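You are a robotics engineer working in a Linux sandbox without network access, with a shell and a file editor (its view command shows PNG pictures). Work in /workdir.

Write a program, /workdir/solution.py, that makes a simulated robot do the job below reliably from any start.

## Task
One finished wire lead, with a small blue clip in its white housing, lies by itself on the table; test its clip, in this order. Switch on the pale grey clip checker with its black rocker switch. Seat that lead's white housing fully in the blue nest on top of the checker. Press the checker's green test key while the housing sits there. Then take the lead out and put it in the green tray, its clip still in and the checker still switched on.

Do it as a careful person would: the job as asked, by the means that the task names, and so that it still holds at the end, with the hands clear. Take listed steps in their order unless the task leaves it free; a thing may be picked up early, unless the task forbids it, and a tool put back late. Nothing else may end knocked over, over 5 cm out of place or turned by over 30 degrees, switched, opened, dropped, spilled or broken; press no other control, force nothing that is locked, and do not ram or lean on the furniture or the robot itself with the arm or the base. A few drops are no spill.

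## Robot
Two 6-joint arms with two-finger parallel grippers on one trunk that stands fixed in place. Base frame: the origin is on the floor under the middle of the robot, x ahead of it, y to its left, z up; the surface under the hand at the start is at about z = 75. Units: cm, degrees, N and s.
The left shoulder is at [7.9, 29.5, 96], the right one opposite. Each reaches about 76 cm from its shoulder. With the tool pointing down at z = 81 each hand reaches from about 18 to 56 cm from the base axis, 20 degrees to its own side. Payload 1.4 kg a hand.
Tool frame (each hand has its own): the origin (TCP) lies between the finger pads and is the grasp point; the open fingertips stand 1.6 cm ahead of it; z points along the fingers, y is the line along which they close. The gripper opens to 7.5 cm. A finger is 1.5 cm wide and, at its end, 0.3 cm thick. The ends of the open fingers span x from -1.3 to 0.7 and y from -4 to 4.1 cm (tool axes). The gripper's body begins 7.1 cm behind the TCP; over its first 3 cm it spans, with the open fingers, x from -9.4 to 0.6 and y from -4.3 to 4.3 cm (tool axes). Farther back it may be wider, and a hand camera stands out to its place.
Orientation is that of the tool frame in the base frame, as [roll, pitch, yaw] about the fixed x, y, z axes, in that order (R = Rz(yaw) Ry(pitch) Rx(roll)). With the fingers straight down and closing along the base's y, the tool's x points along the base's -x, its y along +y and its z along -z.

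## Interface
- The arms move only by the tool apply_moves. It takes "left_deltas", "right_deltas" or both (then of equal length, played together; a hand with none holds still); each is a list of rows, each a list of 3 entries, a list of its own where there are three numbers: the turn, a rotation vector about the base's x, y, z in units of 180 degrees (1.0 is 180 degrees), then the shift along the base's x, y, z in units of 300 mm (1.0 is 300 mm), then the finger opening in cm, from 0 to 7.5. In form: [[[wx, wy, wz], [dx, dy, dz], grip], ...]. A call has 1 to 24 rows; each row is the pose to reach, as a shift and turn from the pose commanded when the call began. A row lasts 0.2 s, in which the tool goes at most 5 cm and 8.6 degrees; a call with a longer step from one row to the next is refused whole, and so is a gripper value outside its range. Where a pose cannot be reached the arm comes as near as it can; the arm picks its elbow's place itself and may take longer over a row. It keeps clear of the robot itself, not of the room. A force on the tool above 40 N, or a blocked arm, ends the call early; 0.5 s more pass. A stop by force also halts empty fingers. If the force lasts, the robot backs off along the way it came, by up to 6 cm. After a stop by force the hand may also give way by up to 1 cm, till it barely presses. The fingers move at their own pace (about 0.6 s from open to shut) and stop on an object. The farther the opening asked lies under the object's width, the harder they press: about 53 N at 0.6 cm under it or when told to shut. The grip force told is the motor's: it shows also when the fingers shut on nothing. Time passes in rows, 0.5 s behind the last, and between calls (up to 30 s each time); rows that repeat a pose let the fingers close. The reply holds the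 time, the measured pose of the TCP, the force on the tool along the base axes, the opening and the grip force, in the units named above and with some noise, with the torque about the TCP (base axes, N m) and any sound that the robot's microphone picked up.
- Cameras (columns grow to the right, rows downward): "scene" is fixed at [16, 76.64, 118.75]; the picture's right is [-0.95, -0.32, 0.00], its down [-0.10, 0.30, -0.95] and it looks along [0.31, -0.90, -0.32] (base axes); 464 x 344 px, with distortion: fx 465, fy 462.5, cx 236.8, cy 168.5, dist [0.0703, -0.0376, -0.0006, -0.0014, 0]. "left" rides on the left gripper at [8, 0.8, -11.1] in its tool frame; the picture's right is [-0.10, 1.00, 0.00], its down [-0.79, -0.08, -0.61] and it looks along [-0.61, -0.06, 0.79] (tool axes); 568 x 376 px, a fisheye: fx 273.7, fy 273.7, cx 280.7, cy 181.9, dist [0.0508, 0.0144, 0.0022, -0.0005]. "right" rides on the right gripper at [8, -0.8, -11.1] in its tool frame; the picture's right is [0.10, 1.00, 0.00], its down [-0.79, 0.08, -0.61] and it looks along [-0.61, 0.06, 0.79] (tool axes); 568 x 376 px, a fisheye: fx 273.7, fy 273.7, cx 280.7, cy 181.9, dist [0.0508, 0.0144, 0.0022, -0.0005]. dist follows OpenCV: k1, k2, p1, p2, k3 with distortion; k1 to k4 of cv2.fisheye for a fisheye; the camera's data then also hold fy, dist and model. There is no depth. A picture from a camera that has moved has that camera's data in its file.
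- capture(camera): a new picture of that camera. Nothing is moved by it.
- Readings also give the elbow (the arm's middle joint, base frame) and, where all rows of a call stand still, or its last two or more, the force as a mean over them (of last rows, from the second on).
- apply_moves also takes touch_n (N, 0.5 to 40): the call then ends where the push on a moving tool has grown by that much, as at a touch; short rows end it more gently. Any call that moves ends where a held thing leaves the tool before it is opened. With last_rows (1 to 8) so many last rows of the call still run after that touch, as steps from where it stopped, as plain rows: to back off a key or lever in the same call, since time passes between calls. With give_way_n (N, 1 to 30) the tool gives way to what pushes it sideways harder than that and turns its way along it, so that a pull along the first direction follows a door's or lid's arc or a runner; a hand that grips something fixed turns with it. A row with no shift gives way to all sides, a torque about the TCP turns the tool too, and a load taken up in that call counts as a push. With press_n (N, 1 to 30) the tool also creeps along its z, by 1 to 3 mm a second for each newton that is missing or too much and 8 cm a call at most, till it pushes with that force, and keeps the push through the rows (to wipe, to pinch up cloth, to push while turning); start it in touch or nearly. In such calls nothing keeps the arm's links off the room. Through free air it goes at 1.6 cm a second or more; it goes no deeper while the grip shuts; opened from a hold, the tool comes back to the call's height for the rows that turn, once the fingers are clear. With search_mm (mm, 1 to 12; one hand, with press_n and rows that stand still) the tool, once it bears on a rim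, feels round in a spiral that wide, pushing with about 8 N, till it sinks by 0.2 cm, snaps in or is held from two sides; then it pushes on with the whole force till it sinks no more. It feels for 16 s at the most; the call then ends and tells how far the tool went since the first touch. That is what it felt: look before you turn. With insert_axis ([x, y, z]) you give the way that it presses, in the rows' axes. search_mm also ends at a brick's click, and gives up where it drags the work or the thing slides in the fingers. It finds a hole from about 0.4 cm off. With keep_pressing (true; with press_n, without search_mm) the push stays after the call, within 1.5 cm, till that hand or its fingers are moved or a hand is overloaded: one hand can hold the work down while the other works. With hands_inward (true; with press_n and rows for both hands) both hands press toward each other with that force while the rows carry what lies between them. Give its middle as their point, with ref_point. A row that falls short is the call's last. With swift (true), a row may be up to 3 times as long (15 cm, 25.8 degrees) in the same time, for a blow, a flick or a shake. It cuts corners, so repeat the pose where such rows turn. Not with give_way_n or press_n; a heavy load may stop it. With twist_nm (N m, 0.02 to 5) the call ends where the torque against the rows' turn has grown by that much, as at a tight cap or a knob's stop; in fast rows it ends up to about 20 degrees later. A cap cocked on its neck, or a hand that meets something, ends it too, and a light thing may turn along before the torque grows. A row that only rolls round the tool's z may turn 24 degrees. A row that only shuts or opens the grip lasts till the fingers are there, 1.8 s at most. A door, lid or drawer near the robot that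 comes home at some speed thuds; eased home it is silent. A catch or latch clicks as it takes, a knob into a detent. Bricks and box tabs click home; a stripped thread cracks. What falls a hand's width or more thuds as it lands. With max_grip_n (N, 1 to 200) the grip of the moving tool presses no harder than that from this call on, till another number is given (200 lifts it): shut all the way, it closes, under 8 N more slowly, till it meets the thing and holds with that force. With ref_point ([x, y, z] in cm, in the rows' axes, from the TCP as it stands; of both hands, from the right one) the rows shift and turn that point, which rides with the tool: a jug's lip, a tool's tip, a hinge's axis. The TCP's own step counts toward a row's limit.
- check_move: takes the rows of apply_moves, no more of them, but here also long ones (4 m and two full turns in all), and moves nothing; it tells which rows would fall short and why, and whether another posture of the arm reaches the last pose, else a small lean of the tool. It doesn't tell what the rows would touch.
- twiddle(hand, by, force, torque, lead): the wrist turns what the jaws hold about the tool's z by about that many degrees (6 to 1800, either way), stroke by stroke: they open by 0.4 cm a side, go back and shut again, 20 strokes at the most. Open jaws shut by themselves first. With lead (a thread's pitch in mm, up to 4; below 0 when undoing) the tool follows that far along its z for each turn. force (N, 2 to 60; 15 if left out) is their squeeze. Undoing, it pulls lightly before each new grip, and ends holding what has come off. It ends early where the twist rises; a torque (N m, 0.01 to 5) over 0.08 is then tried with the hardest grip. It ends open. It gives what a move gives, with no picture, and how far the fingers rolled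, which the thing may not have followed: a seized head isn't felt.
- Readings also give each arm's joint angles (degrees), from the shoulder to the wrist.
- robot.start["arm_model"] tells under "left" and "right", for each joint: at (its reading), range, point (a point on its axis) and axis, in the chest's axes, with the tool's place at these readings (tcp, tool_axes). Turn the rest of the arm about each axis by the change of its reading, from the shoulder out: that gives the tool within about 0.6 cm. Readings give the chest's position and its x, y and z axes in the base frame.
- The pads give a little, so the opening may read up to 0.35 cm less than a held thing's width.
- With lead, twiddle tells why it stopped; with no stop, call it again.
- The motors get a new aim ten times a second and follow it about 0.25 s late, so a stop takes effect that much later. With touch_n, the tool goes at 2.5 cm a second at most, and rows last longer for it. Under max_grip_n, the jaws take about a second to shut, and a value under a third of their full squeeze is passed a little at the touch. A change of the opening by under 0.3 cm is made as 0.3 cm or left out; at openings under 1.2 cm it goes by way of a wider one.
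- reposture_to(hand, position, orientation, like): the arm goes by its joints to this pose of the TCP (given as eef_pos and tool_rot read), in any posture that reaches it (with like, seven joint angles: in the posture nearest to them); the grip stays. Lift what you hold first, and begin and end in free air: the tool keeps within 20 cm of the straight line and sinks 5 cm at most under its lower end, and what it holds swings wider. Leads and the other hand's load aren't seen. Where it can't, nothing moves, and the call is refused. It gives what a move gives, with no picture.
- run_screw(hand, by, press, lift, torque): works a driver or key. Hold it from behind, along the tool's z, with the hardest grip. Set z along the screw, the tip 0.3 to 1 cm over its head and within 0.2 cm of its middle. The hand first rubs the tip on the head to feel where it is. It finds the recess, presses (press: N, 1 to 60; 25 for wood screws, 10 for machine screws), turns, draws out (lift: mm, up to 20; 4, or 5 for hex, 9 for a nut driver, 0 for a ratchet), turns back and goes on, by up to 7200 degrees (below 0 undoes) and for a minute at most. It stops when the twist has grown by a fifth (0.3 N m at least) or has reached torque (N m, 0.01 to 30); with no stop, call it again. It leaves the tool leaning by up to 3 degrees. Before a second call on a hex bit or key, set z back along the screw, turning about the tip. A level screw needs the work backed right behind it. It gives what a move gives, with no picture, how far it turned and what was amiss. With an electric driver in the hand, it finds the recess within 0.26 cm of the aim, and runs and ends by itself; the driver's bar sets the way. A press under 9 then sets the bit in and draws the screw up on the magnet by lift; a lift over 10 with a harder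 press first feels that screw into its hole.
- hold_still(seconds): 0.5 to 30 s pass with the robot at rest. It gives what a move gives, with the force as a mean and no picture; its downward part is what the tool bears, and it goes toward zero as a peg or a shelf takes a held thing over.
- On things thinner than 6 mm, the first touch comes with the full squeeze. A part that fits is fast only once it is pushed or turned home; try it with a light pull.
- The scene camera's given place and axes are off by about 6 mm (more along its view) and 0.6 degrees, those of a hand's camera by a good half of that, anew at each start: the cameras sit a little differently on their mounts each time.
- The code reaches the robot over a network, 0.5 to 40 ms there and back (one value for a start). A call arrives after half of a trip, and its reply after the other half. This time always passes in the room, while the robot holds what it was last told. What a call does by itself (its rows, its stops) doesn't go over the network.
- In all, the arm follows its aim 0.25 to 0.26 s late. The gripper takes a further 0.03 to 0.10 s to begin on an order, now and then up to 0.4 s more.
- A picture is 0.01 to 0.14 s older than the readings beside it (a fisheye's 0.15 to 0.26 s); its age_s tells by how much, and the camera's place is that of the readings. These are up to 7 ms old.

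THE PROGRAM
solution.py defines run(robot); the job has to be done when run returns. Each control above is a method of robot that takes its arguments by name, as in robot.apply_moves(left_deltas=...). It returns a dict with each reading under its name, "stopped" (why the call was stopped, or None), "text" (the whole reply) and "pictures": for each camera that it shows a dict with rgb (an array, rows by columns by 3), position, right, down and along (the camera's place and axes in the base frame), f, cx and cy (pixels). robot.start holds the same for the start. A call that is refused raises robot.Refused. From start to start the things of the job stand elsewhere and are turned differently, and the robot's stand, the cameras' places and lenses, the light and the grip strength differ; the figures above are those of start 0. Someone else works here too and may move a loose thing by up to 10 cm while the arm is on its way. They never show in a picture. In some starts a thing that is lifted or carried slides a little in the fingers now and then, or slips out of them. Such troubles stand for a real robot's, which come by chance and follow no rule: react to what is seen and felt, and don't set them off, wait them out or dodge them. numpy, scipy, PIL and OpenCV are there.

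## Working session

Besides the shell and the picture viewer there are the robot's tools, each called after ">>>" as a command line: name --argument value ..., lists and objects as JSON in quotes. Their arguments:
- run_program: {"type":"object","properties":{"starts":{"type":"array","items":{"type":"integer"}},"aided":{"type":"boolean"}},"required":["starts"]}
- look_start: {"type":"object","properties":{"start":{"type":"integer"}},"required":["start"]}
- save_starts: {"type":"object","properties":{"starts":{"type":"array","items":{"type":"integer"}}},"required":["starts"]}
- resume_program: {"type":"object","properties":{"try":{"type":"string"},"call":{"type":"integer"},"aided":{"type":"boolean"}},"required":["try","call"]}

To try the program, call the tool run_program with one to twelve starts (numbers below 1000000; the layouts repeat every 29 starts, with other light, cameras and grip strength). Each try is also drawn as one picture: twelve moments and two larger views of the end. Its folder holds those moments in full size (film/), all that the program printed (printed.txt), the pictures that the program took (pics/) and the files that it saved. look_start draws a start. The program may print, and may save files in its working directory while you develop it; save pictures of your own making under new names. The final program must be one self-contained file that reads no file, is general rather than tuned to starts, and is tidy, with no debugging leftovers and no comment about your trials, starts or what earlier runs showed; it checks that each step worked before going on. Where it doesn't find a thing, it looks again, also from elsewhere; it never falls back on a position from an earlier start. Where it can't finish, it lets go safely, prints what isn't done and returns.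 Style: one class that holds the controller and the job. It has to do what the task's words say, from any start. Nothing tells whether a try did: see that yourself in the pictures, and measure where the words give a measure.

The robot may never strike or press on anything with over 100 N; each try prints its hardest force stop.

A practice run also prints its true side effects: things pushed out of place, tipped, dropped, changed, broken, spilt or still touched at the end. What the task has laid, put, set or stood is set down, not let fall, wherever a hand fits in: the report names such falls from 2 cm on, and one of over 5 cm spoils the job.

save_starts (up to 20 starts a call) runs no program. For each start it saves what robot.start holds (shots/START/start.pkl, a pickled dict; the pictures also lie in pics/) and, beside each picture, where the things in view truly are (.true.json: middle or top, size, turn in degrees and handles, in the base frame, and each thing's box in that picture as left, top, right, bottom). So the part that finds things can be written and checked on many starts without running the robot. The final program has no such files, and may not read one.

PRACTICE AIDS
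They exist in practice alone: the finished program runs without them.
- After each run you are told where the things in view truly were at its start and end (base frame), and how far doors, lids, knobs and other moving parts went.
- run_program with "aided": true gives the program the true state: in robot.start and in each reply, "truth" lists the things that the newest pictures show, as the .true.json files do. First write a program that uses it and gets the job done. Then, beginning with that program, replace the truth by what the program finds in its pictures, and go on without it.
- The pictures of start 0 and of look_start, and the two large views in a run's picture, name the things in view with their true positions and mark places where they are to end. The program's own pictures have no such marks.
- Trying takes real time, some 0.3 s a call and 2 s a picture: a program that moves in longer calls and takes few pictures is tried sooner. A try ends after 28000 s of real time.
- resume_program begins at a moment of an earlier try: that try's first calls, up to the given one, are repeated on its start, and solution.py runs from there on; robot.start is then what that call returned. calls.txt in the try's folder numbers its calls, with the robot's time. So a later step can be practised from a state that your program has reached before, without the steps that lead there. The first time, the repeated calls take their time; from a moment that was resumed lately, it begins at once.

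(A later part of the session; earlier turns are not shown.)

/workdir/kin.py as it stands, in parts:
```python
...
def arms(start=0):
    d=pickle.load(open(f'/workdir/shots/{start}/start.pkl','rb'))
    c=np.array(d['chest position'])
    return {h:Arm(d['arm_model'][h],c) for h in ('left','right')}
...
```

```bash
cd /workdir; mkdir -p dev; cat > dev/base0.py <<'E'
import numpy as np, pickle, cv2, os, time
from scipy.spatial.transform import Rotation as Rot
np.set_printoptions(precision=2,suppress=True,linewidth=200)
def tool(tilt,yaw=0,roll=0):
    R0=np.diag([-1.,1,-1])
    return Rot.from_euler('z',yaw,degrees=True).as_matrix()@Rot.from_euler('y',-tilt,degrees=True).as_matrix()@R0@Rot.from_euler('z',roll,degrees=True).as_matrix()
class X:
    def __init__(s,robot):
        s.r=robot; s.last=robot.start; s.grip={h:robot.start[h+'_gripper_width'] for h in ('left','right')}; s.log=[]
        s.truth={t['name']:t for t in robot.start.get('truth',[])} if isinstance(robot.start.get('truth'),list) else {}
    def pose(s,h):
        return np.array(s.last[h+'_eef_pos']),Rot.from_euler('xyz',s.last[h+'_tool_rot'],degrees=True).as_matrix()
    def take(s,rep,tag=''):
        s.last=rep; return rep
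    def shift(s,h,d,w=(0,0,0),grip=None,step=4.0,astep=7.5,hold=0,**kw):
        if grip is not None: s.grip[h]=grip
        d=np.array(d,float); w=np.array(w,float)
        n=max(1,int(np.ceil(max(np.linalg.norm(d)/step,np.linalg.norm(w)/astep))))
        parts=int(np.ceil((n+hold)/24)); n=int(np.ceil(n/parts))
        for k in range(parts):
            rows=[[list(w/parts*(i+1)/n/180),list(d/parts*(i+1)/n/30),s.grip[h]] for i in range(n)]
            if k==parts-1: rows+=[rows[-1]]*min(hold,24-n)
            rep=s.take(s.r.apply_moves(**{h+'_deltas':rows},**kw))
            if rep['stopped']: print('STOP',rep['stopped']); break
        return rep
    def goto(s,h,p,R,**kw):
        p0,R0=s.pose(h)
        rep=s.shift(h,np.array(p)-p0,Rot.from_matrix(R@R0.T).as_rotvec(degrees=True),**kw)
        p1,R1=s.pose(h)
        print('goto',h,np.array(p),'err',p1-p,Rot.from_matrix(R1@R.T).as_rotvec(degrees=True),'F',rep[h+'_ft_force'],'q',rep[h+'_joint angles'])
        return rep
    def snap(s,cam,tag):
        rep=s.take(s.r.capture(camera=cam))
        pickle.dump(rep,open(f'{tag}.pkl','wb'))
        return rep
E
cat dev/base0.py > solution.py; cat >> solution.py <<'E'
def run(robot):
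    x=X(robot)
    print(os.getcwd(), type(robot.start.get('truth')), robot.start.get('truth'))
    rep=x.goto('right',[39,-8,84],tool(0))
    print(rep['text']); print(rep.keys(), rep['pictures'].keys())
    rep=x.snap('right','a0'); print(rep['text'])
    x.goto('right',[42,-8,79],tool(0)); x.snap('right','a1'); x.snap('left','a1l'); x.snap('scene','a1s')
    x.goto('right',[45,-8,90],tool(0))
    x.goto('right',[54,-3,92],tool(10,10)); x.snap('right','a2')
    x.goto('right',[59,-2,86],tool(30,10)); x.snap('right','a3')
    x.goto('right',[62,-0.3,85],tool(45,0),grip=1.0); x.snap('right','a4');x.snap('scene','a4s')
    x.goto('right',[62,-0.3,83],tool(57,0)); x.snap('right','a5');x.snap('scene','a5s')
    x.goto('left',[52,16,92],tool(0,-70)); x.snap('left','a6')
    x.goto('left',[58,12,88],tool(20,-80)); x.snap('left','a7')
E
```

```text
(no output)
```

>>> run_program --starts '[2]' --aided true

```text
start 2: the program crashed; ended at 2 s after 2 calls; force stops 0; side effects: none; picture: runs/003_start2/film.png
truly, at the start (base frame, cm): checker power switch middle [58.8, 0.3, 79.1], turned to -12.0 degrees (shut -12.0, open 12.0); finished wire lead middle [39.2, -8.0, 75.4], turned -90.0 degrees; checker nest top [62.7, -0.3, 79.4], turned -90.0 degrees; checker test key middle [58.8, -3.5, 79.4], slid to -0.0 (shut 0.0, open 0.3); pass tray middle [47.1, 14.4, 76.3], turned 27.0 degrees; rework tray middle [50.3, -7.7, 76.3], turned -90.0 degrees; parts scale tare button middle [48.9, -31.4, 76.9], slid to -0.0 (shut 0.0, open 0.2); flexible wire lead middle [57.5, 31.0, 78.3], turned 122.0 degrees; parts scale middle [57.5, -25.9, 75.9], turned -90.0 degrees; flexible wire lead middle [60.1, 31.0, 77.5], turned 135.0 degrees; banded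 lead hank middle [61.1, 34.2, 76.9], turned -90.0 degrees; clip checker middle [61.5, -3.5, 77.8], turned -90.0 degrees; flexible wire lead middle [54.1, 43.6, 75.4], turned 80.0 degrees
truly, at the end (base frame, cm): checker power switch middle [58.8, 0.3, 79.1], turned to -12.0 degrees (shut -12.0, open 12.0); finished wire lead middle [39.2, -8.0, 75.4], turned -90.0 degrees; checker nest top [62.7, -0.3, 79.4], turned -90.0 degrees; checker test key middle [58.8, -3.5, 79.4], slid to -0.0 (shut 0.0, open 0.3); pass tray middle [47.1, 14.4, 76.3], turned 27.0 degrees; retainer clip middle [38.2, -8.0, 75.5], turned -90.0 degrees; rework tray middle [50.3, -7.7, 76.3], turned -90.0 degrees; clip checker middle [61.5, -3.5, 77.8], turned -90.0 degrees; parts scale tare button middle [48.9, -31.4, 76.9], slid to -0.0 (shut 0.0, open 0.2); parts scale middle [57.5, -25.9, 75.9], turned -90.0 degrees; flexible wire lead middle [67.8, -1.2, 75.4], turned -178.0 degrees; flexible wire lead middle [69.1, -1.8, 75.4], turned 179.0 degrees; flexible wire lead middle [70.4, -2.4, 75.4], turned 177.0 degrees; flexible wire lead middle [71.7, -3.0, 75.4], turned 175.0 degrees; flexible wire lead middle [73.1, -1.2, 75.4], turned 173.0 degrees; flexible wire lead middle [57.5, 31.0, 78.3], turned 122.0 degrees
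truly, parts that move: checker power switch turns from -12 (shut) to 12 (open) degrees: -12 at the start, -12 to -12 on the way, -12 at the end; checker test key slides from 0 (shut) to 3 (open) mm: -0 at the start, -0 to -0 on the way, -0 at the end; parts scale tare button slides from 0 (shut) to 2 (open) mm: -0 at the start, -0 to -0 on the way, -0 at the end
foot_top_z': [77.0, 78.1]}, {'name': 'banded lead hank', 'centre': [61.1, 34.2, 76.9], 'size': [15.6, 21.9, 3.8], 'yaw': -90.0, 'tilt': 0, 'foot_top_z': [75.0, 78.8]}, {'name': 'clip checker', 'centre': [61.5, -3.5, 77.8], 'size': [13.0, 10.0, 5.7], 'yaw': -90.0, 'tilt': 0, 'foot_top_z': [75.0, 80.7]}, {'name': 'flexible wire lead', 'centre': [54.1, 43.6, 75.4], 'size': [1.1, 0.8, 2.4], 'yaw': 80.0, 'tilt': 90, 'foot_top_z': [75.0, 75.8]}]
goto right [39 -8 84] err [-0.11 -0.21  0.02] [ 0.4 -0.2  0.1] F [-4.7, -2.6, 0.8] q [30.2, 40.4, 0.0, 81.9, 57.3, 89.7, 30.1]
clock: 1.8
left_eef_pos: [29.58, 15.65, 98.41]
left_tool_rot: [179.8, 0.3, 179.9]
left_ft_force: [-0.6, -0.2, 0.3]
left_moment: [-0.01, 0.02, 0.0]
left_gripper_width: 7.5
left_finger_force: 0.0
left_joint angles: [27.3, 9.1, 0.0, 93.8, 76.9, 90.3, 27.2]
left_elbow: [11.5, 27.21, 122.09]
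right_eef_pos: [38.89, -8.21, 84.02]
right_tool_rot: [179.6, 0.2, -179.9]
right_ft_force: [-4.7, -2.6, 0.8]
right_moment: [0.03, 0.05, -0.02]
right_gripper_width: 7.5
right_finger_force: 0.1
right_joint angles: [30.2, 40.4, 0.0, 81.9, 57.3, 89.7, 30.1]
right_elbow: [22.5, -20.41, 116.11]
right joints allow a turn about the tool's z of: [90.0, -150.0]
chest position: [0.0, -0.0, 96.01]
chest axes: [[1.0, 0.0, 0.0], [0.0, 1.0, 0.0], [0.0, 0.0, 1.0]]
dict_keys(['stopped', 'text', 'clock', 'left_eef_pos', 'left_tool_rot', 'left_ft_force', 'left_moment', 'left_gripper_width', 'left_finger_force', 'left_joint angles', 'left_elbow', 'right_eef_pos', 'right_tool_rot', 'right_ft_force', 'right_moment', 'right_gripper_width', 'right_finger_force', 'right_joint angles', 'right_elbow', "right joints allow a turn about the tool's z of", 'chest position', 'chest axes', 'truth', 'pictures']) dict_keys([])
taken
Traceback (most recent call last):
  File "solution.py", line 42, in run
    x.goto('right',[42,-8,79],tool(0)); x.snap('right','a1'); x.snap('left','a1l'); x.snap('scene','a1s')
    ~~~~~~^^^^^^^^^^^^^^^^^^^^^^^^^^^^
  File "solution.py", line 27, in goto
    p0,R0=s.pose(h)
          ~~~~~~^^^
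  File "solution.py", line 12, in pose
    return np.array(s.last[h+'_eef_pos']),Rot.from_euler('xyz',s.last[h+'_tool_rot'],degrees=True).as_matrix()
                    ~~~~~~^^^^^^^^^^^^^^
KeyError: 'right_eef_pos'
```

```bash
cd /workdir; ls -R runs/003_start2 | head -40; cat runs/003_start2/calls.txt; head -c 300 runs/003_start2/printed.txt; python3 - <<'E'
import re
s=open('/workdir/dev/base0.py').read()
s=s.replace("""        rep=s.take(s.r.capture(camera=cam))
""","""        rep=dict(s.last); rep.update(s.r.capture(camera=cam))
""")
open('/workdir/dev/base0.py','w').write(s)
t=open('/workdir/solution.py').read()
t=t[t.index('def run'):].replace("    print(os.getcwd(), type(robot.start.get('truth')), robot.start.get('truth'))\n","").replace("    print(rep['text']); print(rep.keys(), rep['pictures'].keys())\n","")
open('/workdir/solution.py','w').write(s+t)
E
```

```text
runs/003_start2:
a0.pkl
calls.txt
film
film.png
pics
printed.txt
solution.py

runs/003_start2/film:
00_0s.png
01_0s.png
02_0s.png
03_0s.png
04_0s.png
05_0s.png
06_2s.png
07_2s.png
08_2s.png
09_2s.png
10_2s.png
11_2s.png

runs/003_start2/pics:
000_left.json
000_left.png
000_right.json
000_right.png
000_scene.json
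000_scene.png
002_right.json
002_right.png
1 1.8 s apply_moves
2 1.8 s capture
/workdir/runs/003_start2 <class 'list'> [{'name': 'checker power switch', 'centre': [58.8, 0.3, 79.1], 'moves': 'turns', 'axis': [1.0, 0.0, 0.0], 'pivot': [58.8, 0.3, 79.0], 'now': -12.0, 'shut_open': [-12.0, 12.0]}, {'name': 'finished wire lead', 'centre': [39.2, -8.0, 75.4], 'size': [1.1, 0.8, 2.4
```

>>> run_program --starts '[2]' --aided true

```text
start 2: the program ran to its end; ended at 13 s after 21 calls; force stops 1, the hardest at 40 N; side effects: none; picture: runs/004_start2/film.png
truly, at the start (base frame, cm): checker power switch middle [58.8, 0.3, 79.1], turned to -12.0 degrees (shut -12.0, open 12.0); finished wire lead middle [39.2, -8.0, 75.4], turned -90.0 degrees; checker nest top [62.7, -0.3, 79.4], turned -90.0 degrees; checker test key middle [58.8, -3.5, 79.4], slid to -0.0 (shut 0.0, open 0.3); pass tray middle [47.1, 14.4, 76.3], turned 27.0 degrees; rework tray middle [50.3, -7.7, 76.3], turned -90.0 degrees; parts scale tare button middle [48.9, -31.4, 76.9], slid to -0.0 (shut 0.0, open 0.2); flexible wire lead middle [57.5, 31.0, 78.3], turned 122.0 degrees; parts scale middle [57.5, -25.9, 75.9], turned -90.0 degrees; flexible wire lead middle [60.1, 31.0, 77.5], turned 135.0 degrees; banded lead hank middle [61.1, 34.2, 76.9], turned -90.0 degrees; clip checker middle [61.5, -3.5, 77.8], turned -90.0 degrees; flexible wire lead middle [54.1, 43.6, 75.4], turned 80.0 degrees
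truly, at the end (base frame, cm): checker power switch middle [58.9, 0.4, 79.1], turned to -12.0 degrees (shut -12.0, open 12.0); finished wire lead middle [39.2, -8.0, 75.4], turned -90.0 degrees; checker nest top [62.8, -0.3, 79.4], turned -90.0 degrees; checker test key middle [58.9, -3.5, 79.4], slid to -0.0 (shut 0.0, open 0.3); pass tray middle [47.1, 14.4, 76.3], turned 27.0 degrees; flexible wire lead middle [67.8, -1.2, 75.4], turned -178.0 degrees; flexible wire lead middle [69.1, -1.8, 75.4], turned 179.0 degrees; clip checker middle [61.6, -3.5, 77.8], turned -90.0 degrees; flexible wire lead middle [70.4, -2.4, 75.4], turned 177.0 degrees; flexible wire lead middle [71.7, -3.0, 75.4], turned 175.0 degrees; flexible wire lead middle [73.1, -1.2, 75.4], turned 173.0 degrees; insulating tape roll middle [80.0, -4.0, 76.3], turned -90.0 degrees; rework tray middle [50.3, -7.7, 76.3], turned -90.0 degrees; smoky storage box middle [83.5, -11.5, 82.5], turned -90.0 degrees; insulating tape roll middle [86.5, -3.5, 76.3], turned -90.0 degrees; flexible wire lead middle [57.5, 31.0, 78.3], turned 122.0 degrees
truly, parts that move: checker power switch turns from -12 (shut) to 12 (open) degrees: -12 at the start, -12 to -12 on the way, -12 at the end; checker test key slides from 0 (shut) to 3 (open) mm: -0 at the start, -0 to 2.6 on the way, -0 at the end; parts scale tare button slides from 0 (shut) to 2 (open) mm: -0 at the start, -0 to -0 on the way, -0 at the end
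goto right [39 -8 84] err [-0.08 -0.2   0.03] [ 0.5 -0.3  0.1] F [-5.7, -3.6, 0.7] q [30.2, 40.4, 0.0, 81.9, 57.3, 89.7, 30.1]
taken
goto right [42 -8 79] err [-0.09  0.54  0.3 ] [-0.1  0.  -0.1] F [-6.9, -3.7, 1.3] q [29.2, 51.6, 0.0, 73.3, 55.2, 90.1, 29.4]
goto right [45 -8 90] err [ 1.57  0.58 -0.27] [ 1.79 -3.7  -0.14] F [-13.9, -5.7, -4.3] q [26.7, 54.5, 0.0, 43.2, 78.2, 90.1, 26.9]
goto right [54 -3 92] err [-3.48 -2.46 -1.57] [ 5.25 -1.23 -8.61] F [-15.8, -8.4, -7.1] q [26.9, 59.2, 0.0, 32.6, 75.5, 90.5, 25.9]
STOP stopped in row 3 (right hand): the force on the tool passed its limit at 40 N (the readings are from after the stop); the commanded pose is now the measured one
goto right [59 -2 86] err [-4.2  -1.98 -0.71] [-1.42  9.8  -4.63] F [-17.9, -10.5, -6.3] q [28.7, 68.7, 0.0, 26.3, 66.5, 97.9, 22.1]
goto right [62.  -0.3 85. ] err [-3.83 -2.21 -1.72] [-6.78 10.24  0.7 ] F [10.0, 8.1, 0.9] q [32.3, 65.7, 0.0, 40.4, 45.8, 112.1, 23.3]
goto right [62.  -0.3 83. ] err [3.56 1.97 0.32] [ 5.86 -7.95  0.81] F [7.6, 4.7, -2.4] q [33.2, 63.7, 0.0, 63.3, -9.1, 116.3, 19.6]
goto left [52 16 92] err [-3.56 -0.07  1.25] [-0.38 -0.84 10.7 ] F [-12.6, 4.2, -4.1] q [21.8, 53.1, 0.0, 38.2, 87.8, 90.1, -37.4]
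goto left [58 12 88] err [-4.11  1.83  2.15] [7.88 1.9  8.51] F [-4.1, 1.0, 0.6] q [19.5, 67.4, 0.0, 16.6, 88.6, 80.7, -51.4]
```

```bash
cd /workdir; cat > mont.py <<'E'
import sys,pickle,cv2,numpy as np
def mont(imgs,cols,out,labels=None):
    h=max(i.shape[0] for i in imgs); w=max(i.shape[1] for i in imgs)
    rows=(len(imgs)+cols-1)//cols
    M=np.zeros((rows*h,cols*w,3),np.uint8)
    for k,i in enumerate(imgs):
        r,c=divmod(k,cols); M[r*h:r*h+i.shape[0],c*w:c*w+i.shape[1]]=i
        if labels: cv2.putText(M,str(labels[k]),(c*w+3,r*h+16),0,0.55,(255,255,0),2)
    cv2.imwrite(out,M[...,::-1])
if __name__=='__main__':
    d=sys.argv[1]; tags=sys.argv[3:]
    imgs=[list(pickle.load(open(f'{d}/{t}.pkl','rb'))['pictures'].values())[0]['rgb'] for t in tags]
    mont(imgs,int(sys.argv[2]),'/workdir/pics/v.png',tags)
E
python3 mont.py runs/004_start2 3 a0 a1 a1l a1s a2 a3 a4 a4s a5 a5s a6 a7
```

```text
(no output)
```

View /workdir/pics/v.png

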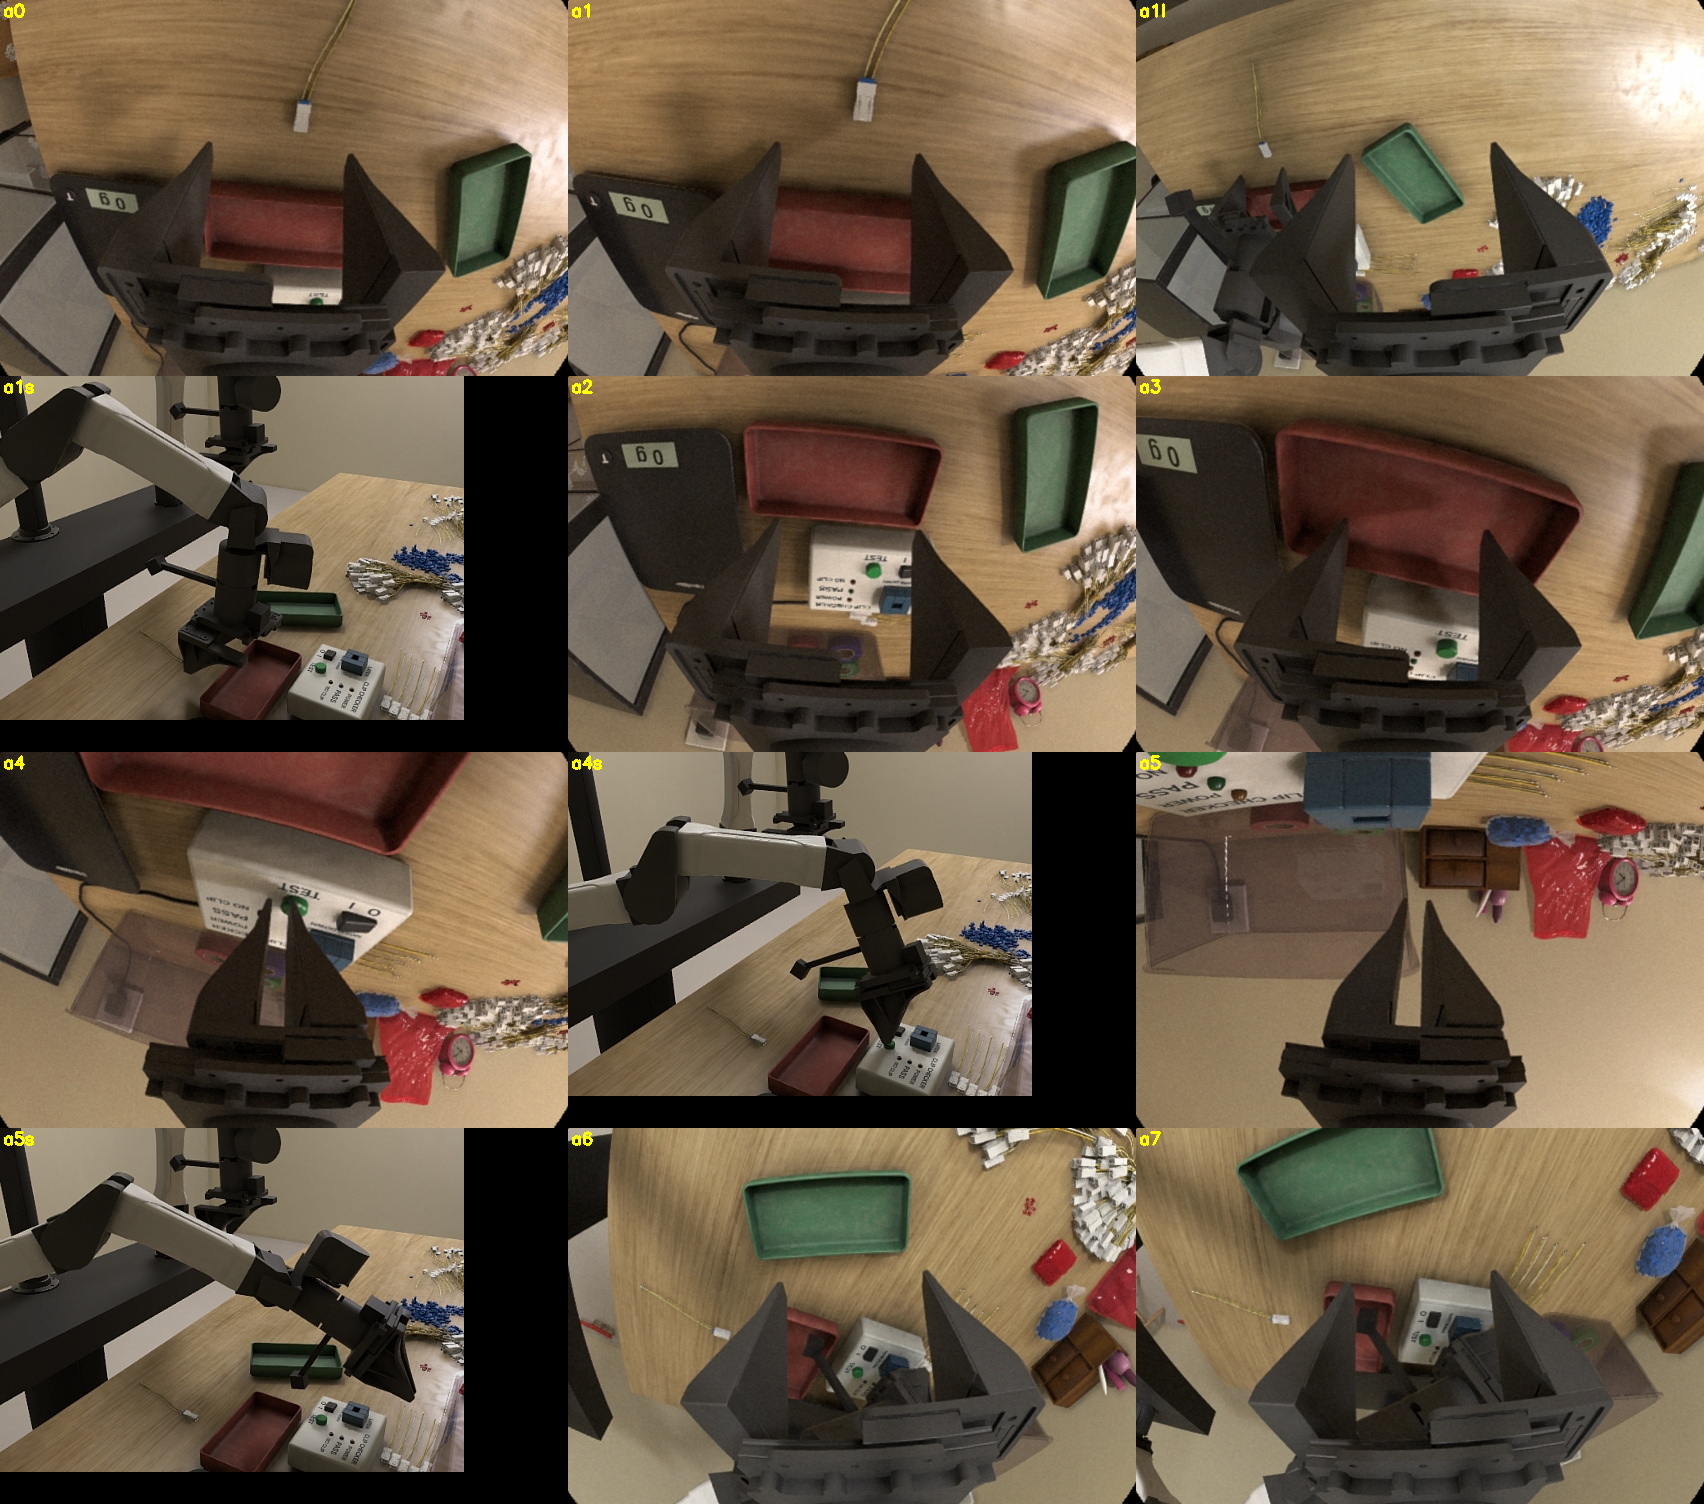

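View /workdir/runs/004_start2/film.png

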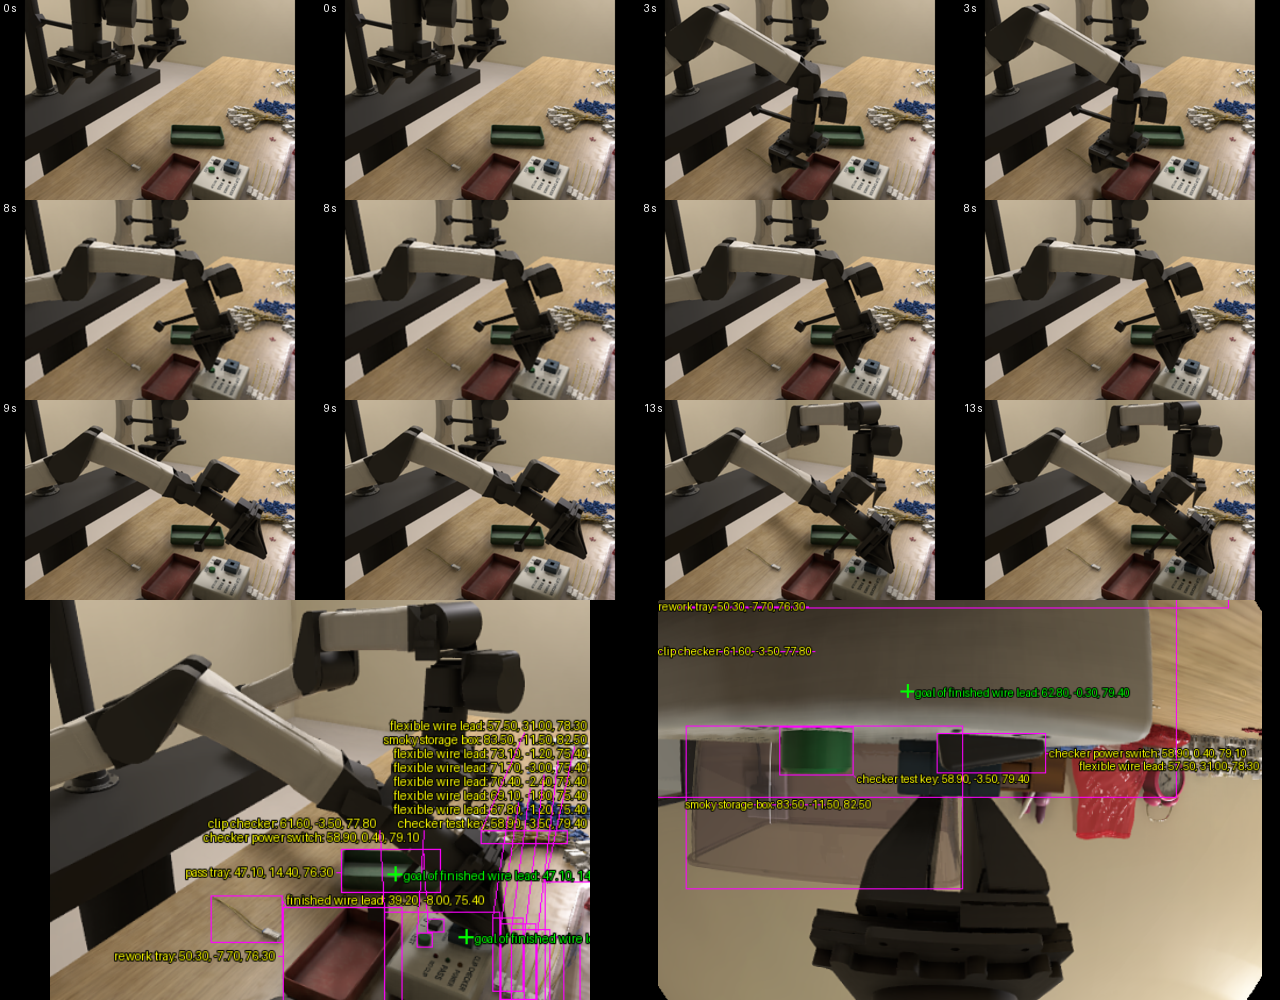

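```bash
cd /workdir; cat > dev/base1.py <<'E'
import numpy as np, pickle, cv2, os, time
from scipy.spatial.transform import Rotation as Rot
np.set_printoptions(precision=2,suppress=True,linewidth=200)
def rot(axis,deg):
    return Rot.from_euler(axis,deg,degrees=True).as_matrix()
DOWN=np.diag([-1.,1,-1])
def tool(tilt,yaw=0,roll=0):
    return rot('z',yaw)@rot('y',-tilt)@DOWN@rot('z',roll)
class Arm:
    """joints: heading, shoulder, elbow, pitch, swing, roll"""
    def __init__(s,hand,m,chest):
        s.side=1 if hand=='left' else -1
        pt=np.array(m['point'])+chest; at=np.array(m['at']); ax=np.array(m['axis'])
        s.base=np.r_[pt[0,:2],pt[1,2]]
        s.off=2.0; s.l1=np.linalg.norm(pt[3]-pt[1]); s.l2=np.linalg.norm(pt[4]-pt[3]); s.bend=13.76; s.l3=7.4
        s.tcp=np.array([4.4,0,16.63])
        s.rng=np.array(m['range'])[[0,1,3,4,5,6]]
    def fk(s,q):
        h=-s.side*q[0]; Z=rot('z',h)
        a1,a2,a3=np.radians([q[1],q[1]+q[2]-s.bend,q[1]+q[2]+q[3]])
        w=np.array([s.off+s.l1*np.sin(a1)+s.l2*np.sin(a2)+s.l3*np.sin(a3),0,s.l1*np.cos(a1)+s.l2*np.cos(a2)+s.l3*np.cos(a3)])
        R=Z@rot('y',np.degrees(a3))@rot('x',-s.side*(q[4]-90))@rot('z',-s.side*q[5])
        return s.base+Z@w+R@s.tcp,R
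    def ik(s,p,R):
        w=p-R@s.tcp-s.base; h=np.degrees(np.arctan2(w[1],w[0]))
        a3,sw,ro=Rot.from_matrix(rot('z',-h)@R).as_euler('YXZ',degrees=True); a3=a3%360
        r=np.hypot(w[0],w[1])-s.off-s.l3*np.sin(np.radians(a3)); z=w[2]-s.l3*np.cos(np.radians(a3))
        c=(r*r+z*z-s.l1**2-s.l2**2)/(2*s.l1*s.l2)
        if abs(c)>1: return None
        e=np.arccos(c); a1=np.degrees(np.arctan2(r,z)-np.arctan2(s.l2*np.sin(e),s.l1+s.l2*c)); e=np.degrees(e)+s.bend
        return np.array([-s.side*h,a1,e,a3-a1-e,90-s.side*sw,-s.side*ro])
    def ok(s,q,m=1):
        return q is not None and np.all(q>s.rng[:,0]+m) and np.all(q<s.rng[:,1]-m) and q[2]>25
class X:
    def __init__(s,robot):
        s.r=robot; s.last=dict(robot.start); s.grip={h:robot.start[h+'_gripper_width'] for h in ('left','right')}; s.log=[]
        s.truth={t['name']:t for t in robot.start.get('truth',[])}
        s.arm={h:Arm(h,robot.start['arm_model'][h],np.array(robot.start['chest position'])) for h in s.grip}
        s.cmd={h:s.pose(h) for h in s.grip}
    def pose(s,h):
        return np.array(s.last[h+'_eef_pos']),Rot.from_euler('xyz',s.last[h+'_tool_rot'],degrees=True).as_matrix()
    def q(s,h): return np.array(s.last[h+'_joint angles'])[[0,1,3,4,5,6]]
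    def take(s,rep):
        s.last.update(rep); return rep
    def play(s,h,poses,grip=None,**kw):
        if grip is not None: s.grip[h]=grip
        for k in range(0,len(poses),24):
            p0,R0=s.cmd[h]; part=poses[k:k+24]
            rows=[[list(Rot.from_matrix(R@R0.T).as_rotvec()/np.pi),list((p-p0)/30),s.grip[h]] for p,R in part]
            rep=s.take(s.r.apply_moves(**{h+'_deltas':rows},**kw))
            s.cmd[h]=part[-1]
            if rep['stopped']:
                print('STOP',rep['stopped']); s.cmd[h]=s.pose(h); break
        return rep
    def goto(s,h,p,R,joint=True,speed=1.0,hold=3,quiet=False,**kw):
        A=s.arm[h]; p=np.array(p,float); p0,R0=s.cmd[h]
        q0,q1=A.ik(p0,R0),A.ik(p,R)
        assert A.ok(q1),(p,q1)
        w=Rot.from_matrix(R@R0.T).as_rotvec()
        n=max(1,int(np.ceil(max(np.linalg.norm(p-p0)/2.5,np.degrees(np.linalg.norm(w))/5,np.abs(q1-q0).max()/6)/speed)))
        u=np.arange(1,n+1)/n; u=0.5*u+0.5*(1-np.cos(np.pi*u))/2
        poses=[A.fk(q0+(q1-q0)*t) if joint else (p0+(p-p0)*t,Rot.from_rotvec(w*t).as_matrix()@R0) for t in u]
        poses[-1]=(p,R)
        rep=s.play(h,poses+[poses[-1]]*hold,**kw)
        if not quiet: s.show(h,'goto')
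        return rep
    def show(s,h,tag):
        p,R=s.cmd[h]; p1,R1=s.pose(h)
        print(f"{s.last['clock']:.1f}",tag,h[0],p,'err',p1-p,Rot.from_matrix(R1@R.T).as_rotvec(degrees=True).round(1),'F',s.last[h+'_ft_force'],'dq',(s.q(h)-s.arm[h].ik(p,R)).round(1),'w',s.last[h+'_gripper_width'])
    def snap(s,cam,tag):
        rep=dict(s.last); rep.update(s.r.capture(camera=cam)); rep['cmd']=dict(s.cmd)
        pickle.dump(rep,open(f'{tag}.pkl','wb'))
        return rep
E
python3 - <<'E'
exec(open('/workdir/dev/base1.py').read())
import sys; sys.path.insert(0,'/workdir')
import kin
d=pickle.load(open('/workdir/shots/0/start.pkl','rb'))
K=kin.arms()
for h in K:
    A=Arm(h,d['arm_model'][h],np.array(d['chest position']))
    for q in ([30,50,70,10,120,40],[10,20,100,-40,60,-100]):
        q7=np.insert(np.array(q,float),2,0)
        p,R=K[h].fk(q7); p2,R2=A.fk(q)
        print(h,p-p2,np.abs(R-R2).max(),A.ik(p,R))
E
```

```text
left [-0.   -0.   -0.01] 7.003002663918956e-05 [ 30.01  50.01  69.99  10.   120.01  40.01]
left [ 0.01  0.01 -0.01] 4.9133861603323226e-05 [   9.99   20.02  100.01  -40.03   59.99 -100.  ]
right [-0.   -0.01  0.  ] 0.00013061816137771576 [ 30.    49.98  70.04   9.97 120.    39.99]
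right [-0.   -0.01  0.01] 0.00026582967846822125 [   9.99   20.    100.    -40.02   59.99 -100.  ]
```

```bash
cd /workdir; cat dev/base1.py > solution.py; cat >> solution.py <<'E'
def run(robot):
    x=X(robot); h='right'
    x.goto(h,[45,-5,92],tool(30,10),hold=0)
    for k in range(4):
        x.take(robot.hold_still(seconds=0.5)); x.show(h,'hold')
    x.snap(h,'b0')
    x.goto(h,[52,-2,90],tool(25,10),hold=3); x.snap(h,'b1')
    x.take(robot.hold_still(seconds=2)); x.show(h,'hold'); x.snap(h,'b2')
    x.goto(h,[58,-1,86],tool(35,10),hold=3); x.snap(h,'b3')
    x.goto(h,[57,-0.3,87],tool(55),hold=3,grip=1.0); x.snap(h,'b4'); x.snap('scene','b4s')
    p=np.array([57,-0.3,87.])
    for ax in range(3):
        for st in [0.2]*5+[-0.2]*8+[0.2]*3:
            p=p.copy(); p[ax]+=st
            x.goto(h,p,tool(55),hold=1)
    x.snap(h,'b5')
E
```

```text
(no output)
```

>>> run_program --starts '[17]'

```text
start 17: the program ran to its end; ended at 60 s after 64 calls; force stops 0; side effects: none; picture: runs/005_start17/film.png
truly, at the start (base frame, cm): checker power switch middle [53.8, 0.3, 79.1], turned to -12.0 degrees (shut -12.0, open 12.0); finished wire lead middle [34.2, -8.0, 75.4], turned -90.0 degrees; checker nest top [57.7, -0.3, 79.4], turned -90.0 degrees; checker test key middle [53.8, -3.5, 79.4], slid to -0.0 (shut 0.0, open 0.3); pass tray middle [49.7, 15.4, 76.3], turned -127.0 degrees; rework tray middle [45.3, -7.7, 76.3], turned -90.0 degrees; parts scale tare button middle [43.9, -31.4, 76.9], slid to -0.0 (shut 0.0, open 0.2); parts scale middle [52.5, -25.9, 75.9], turned -90.0 degrees; clip checker middle [56.5, -3.5, 77.8], turned -90.0 degrees; flexible wire lead middle [62.8, -1.2, 75.4], turned -178.0 degrees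; flexible wire lead middle [64.1, -1.8, 75.4], turned 179.0 degrees; flexible wire lead middle [52.5, 31.0, 78.3], turned 122.0 degrees; flexible wire lead middle [65.4, -2.4, 75.4], turned 177.0 degrees; flexible wire lead middle [66.7, -3.0, 75.4], turned 175.0 degrees; flexible wire lead middle [55.1, 31.0, 77.5], turned 135.0 degrees; flexible wire lead middle [68.1, -1.2, 75.4], turned 173.0 degrees
truly, at the end (base frame, cm): checker power switch middle [53.8, 0.3, 79.1], turned to -12.0 degrees (shut -12.0, open 12.0); finished wire lead middle [34.2, -8.0, 75.4], turned -90.0 degrees; checker nest top [57.7, -0.3, 79.4], turned -90.0 degrees; checker test key middle [53.8, -3.5, 79.4], slid to -0.0 (shut 0.0, open 0.3); pass tray middle [49.7, 15.4, 76.3], turned -127.0 degrees; clip checker middle [56.5, -3.5, 77.8], turned -90.0 degrees; flexible wire lead middle [62.8, -1.2, 75.4], turned -178.0 degrees; flexible wire lead middle [64.1, -1.8, 75.4], turned 179.0 degrees; flexible wire lead middle [65.4, -2.4, 75.4], turned 177.0 degrees; flexible wire lead middle [66.7, -3.0, 75.4], turned 175.0 degrees; flexible wire lead middle [68.1, -1.2, 75.4], turned 173.0 degrees; rework tray middle [45.3, -7.7, 76.3], turned -90.0 degrees; insulating tape roll middle [75.0, -4.0, 76.3], turned -90.0 degrees; insulating tape roll middle [75.5, -10.7, 76.3], turned -90.0 degrees; smoky storage box middle [78.5, -11.5, 82.5], turned -90.0 degrees; insulating tape roll middle [81.5, -3.5, 76.3], turned -90.0 degrees
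truly, parts that move: checker power switch turns from -12 (shut) to 12 (open) degrees: -12 at the start, -12 to -12 on the way, -12 at the end; checker test key slides from 0 (shut) to 3 (open) mm: -0 at the start, -0 to -0 on the way, -0 at the end; parts scale tare button slides from 0 (shut) to 2 (open) mm: -0 at the start, -0 to -0 on the way, -0 at the end
0.2  1.  -0.4  0.7  0.3  0.4] w 1.0
43.2 goto r [57.  -0.7 87. ] err [-0.3  -0.13 -0.88] [-0.6  0.9 -0.2] F [1.6, 1.8, -1.0] dq [0.1 0.7 0.1 0.5 0.2 0.3] w 1.0
44.2 goto r [57.  -0.5 87. ] err [-0.36 -0.15 -0.86] [-0.6  0.9 -0. ] F [-0.9, -1.4, -1.6] dq [0.1 0.5 0.5 0.2 0.1 0.2] w 1.0
45.1 goto r [57.  -0.3 87. ] err [-0.18 -0.19 -0.52] [-0.3  0.6 -0.1] F [-2.3, -1.1, -0.6] dq [-0.1  0.2  0.4 -0.  -0.1  0.1] w 1.0
46.0 goto r [57.  -0.3 87.2] err [-0.15 -0.13 -0.62] [-0.3  0.5 -0. ] F [-0.5, -0.5, -0.7] dq [-0.1  0.4  0.4 -0.2 -0.1  0.1] w 1.0
47.0 goto r [57.  -0.3 87.4] err [-0.05 -0.12 -0.6 ] [-0.3  0.5 -0.1] F [-1.1, -1.7, -1.7] dq [-0.1  0.6  0.1 -0.1 -0.1  0.1] w 1.0
47.9 goto r [57.  -0.3 87.6] err [-0.08 -0.2  -0.85] [-0.4  0.6 -0.1] F [-0.3, -0.2, -2.4] dq [-0.2  0.7  0.3 -0.3 -0.1  0.1] w 1.0
48.8 goto r [57.  -0.3 87.8] err [-0.11 -0.19 -1.01] [-0.5  0.7 -0.1] F [0.4, -0.7, -1.7] dq [-0.1  0.9  0.3 -0.3 -0.1  0.1] w 1.0
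49.7 goto r [57.  -0.3 88. ] err [-0.09 -0.33 -1.17] [-0.6  0.9 -0.1] F [-3.3, -2.2, -1.7] dq [-0.2  1.1  0.3 -0.3 -0.1 -0. ] w 1.0
50.7 goto r [57.  -0.3 87.8] err [-0.15 -0.18 -0.97] [-0.6  0.9 -0.1] F [0.4, 1.1, -1.6] dq [-0.1  0.9  0.1  0.1 -0.1  0.1] w 1.0
51.6 goto r [57.  -0.3 87.6] err [-0.16 -0.17 -0.77] [-0.6  0.9 -0.1] F [1.3, 1.0, -1.1] dq [-0.1  0.7 -0.   0.3 -0.1  0.1] w 1.0
52.5 goto r [57.  -0.3 87.4] err [-0.12 -0.18 -0.55] [-0.5  0.8 -0.1] F [4.0, 2.5, -1.3] dq [-0.1  0.6 -0.2  0.6 -0.1  0.1] w 1.0
53.5 goto r [57.  -0.3 87.2] err [-0.11 -0.14 -0.35] [-0.5  0.7 -0.1] F [1.4, 1.1, -0.3] dq [-0.1  0.4 -0.4  0.9 -0.1  0.1] w 1.0
54.4 goto r [57.  -0.3 87. ] err [-0.04 -0.04 -0.06] [-0.2  0.4 -0. ] F [2.0, 2.1, 0.1] dq [-0.1  0.2 -0.5  0.8 -0.1  0.1] w 1.0
55.3 goto r [57.  -0.3 86.8] err [-0.02 -0.08  0.06] [-0.2  0.4 -0. ] F [2.2, 2.2, 0.1] dq [-0.1  0.  -0.4  0.8 -0.1  0.1] w 1.0
56.3 goto r [57.  -0.3 86.6] err [ 0.02 -0.03  0.29] [-0.1  0.2  0. ] F [1.6, 1.3, 1.0] dq [-0.1 -0.1 -0.6  0.9 -0.1  0.1] w 1.0
57.2 goto r [57.  -0.3 86.4] err [ 0.1  -0.01  0.5 ] [ 0.1 -0.1 -0.1] F [0.6, 0.8, 1.9] dq [-0.1 -0.3 -0.6  0.7 -0.1  0.1] w 1.0
58.1 goto r [57.  -0.3 86.6] err [ 0.1  -0.04  0.29] [ 0.1 -0.  -0.1] F [1.2, 2.0, 0.4] dq [-0.2 -0.1 -0.4  0.4 -0.1  0.1] w 1.0
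59.0 goto r [57.  -0.3 86.8] err [0.06 0.02 0.1 ] [ 0.1 -0.  -0. ] F [1.2, 1.0, 0.2] dq [-0.1  0.  -0.2  0.1 -0.1  0.1] w 1.0
60.0 goto r [57.  -0.3 87. ] err [ 0.04  0.01 -0.12] [ 0.1 -0.   0.1] F [-0.6, -0.6, -0.9] dq [-0.1  0.2 -0.  -0.2 -0.1  0.1] w 1.0
```

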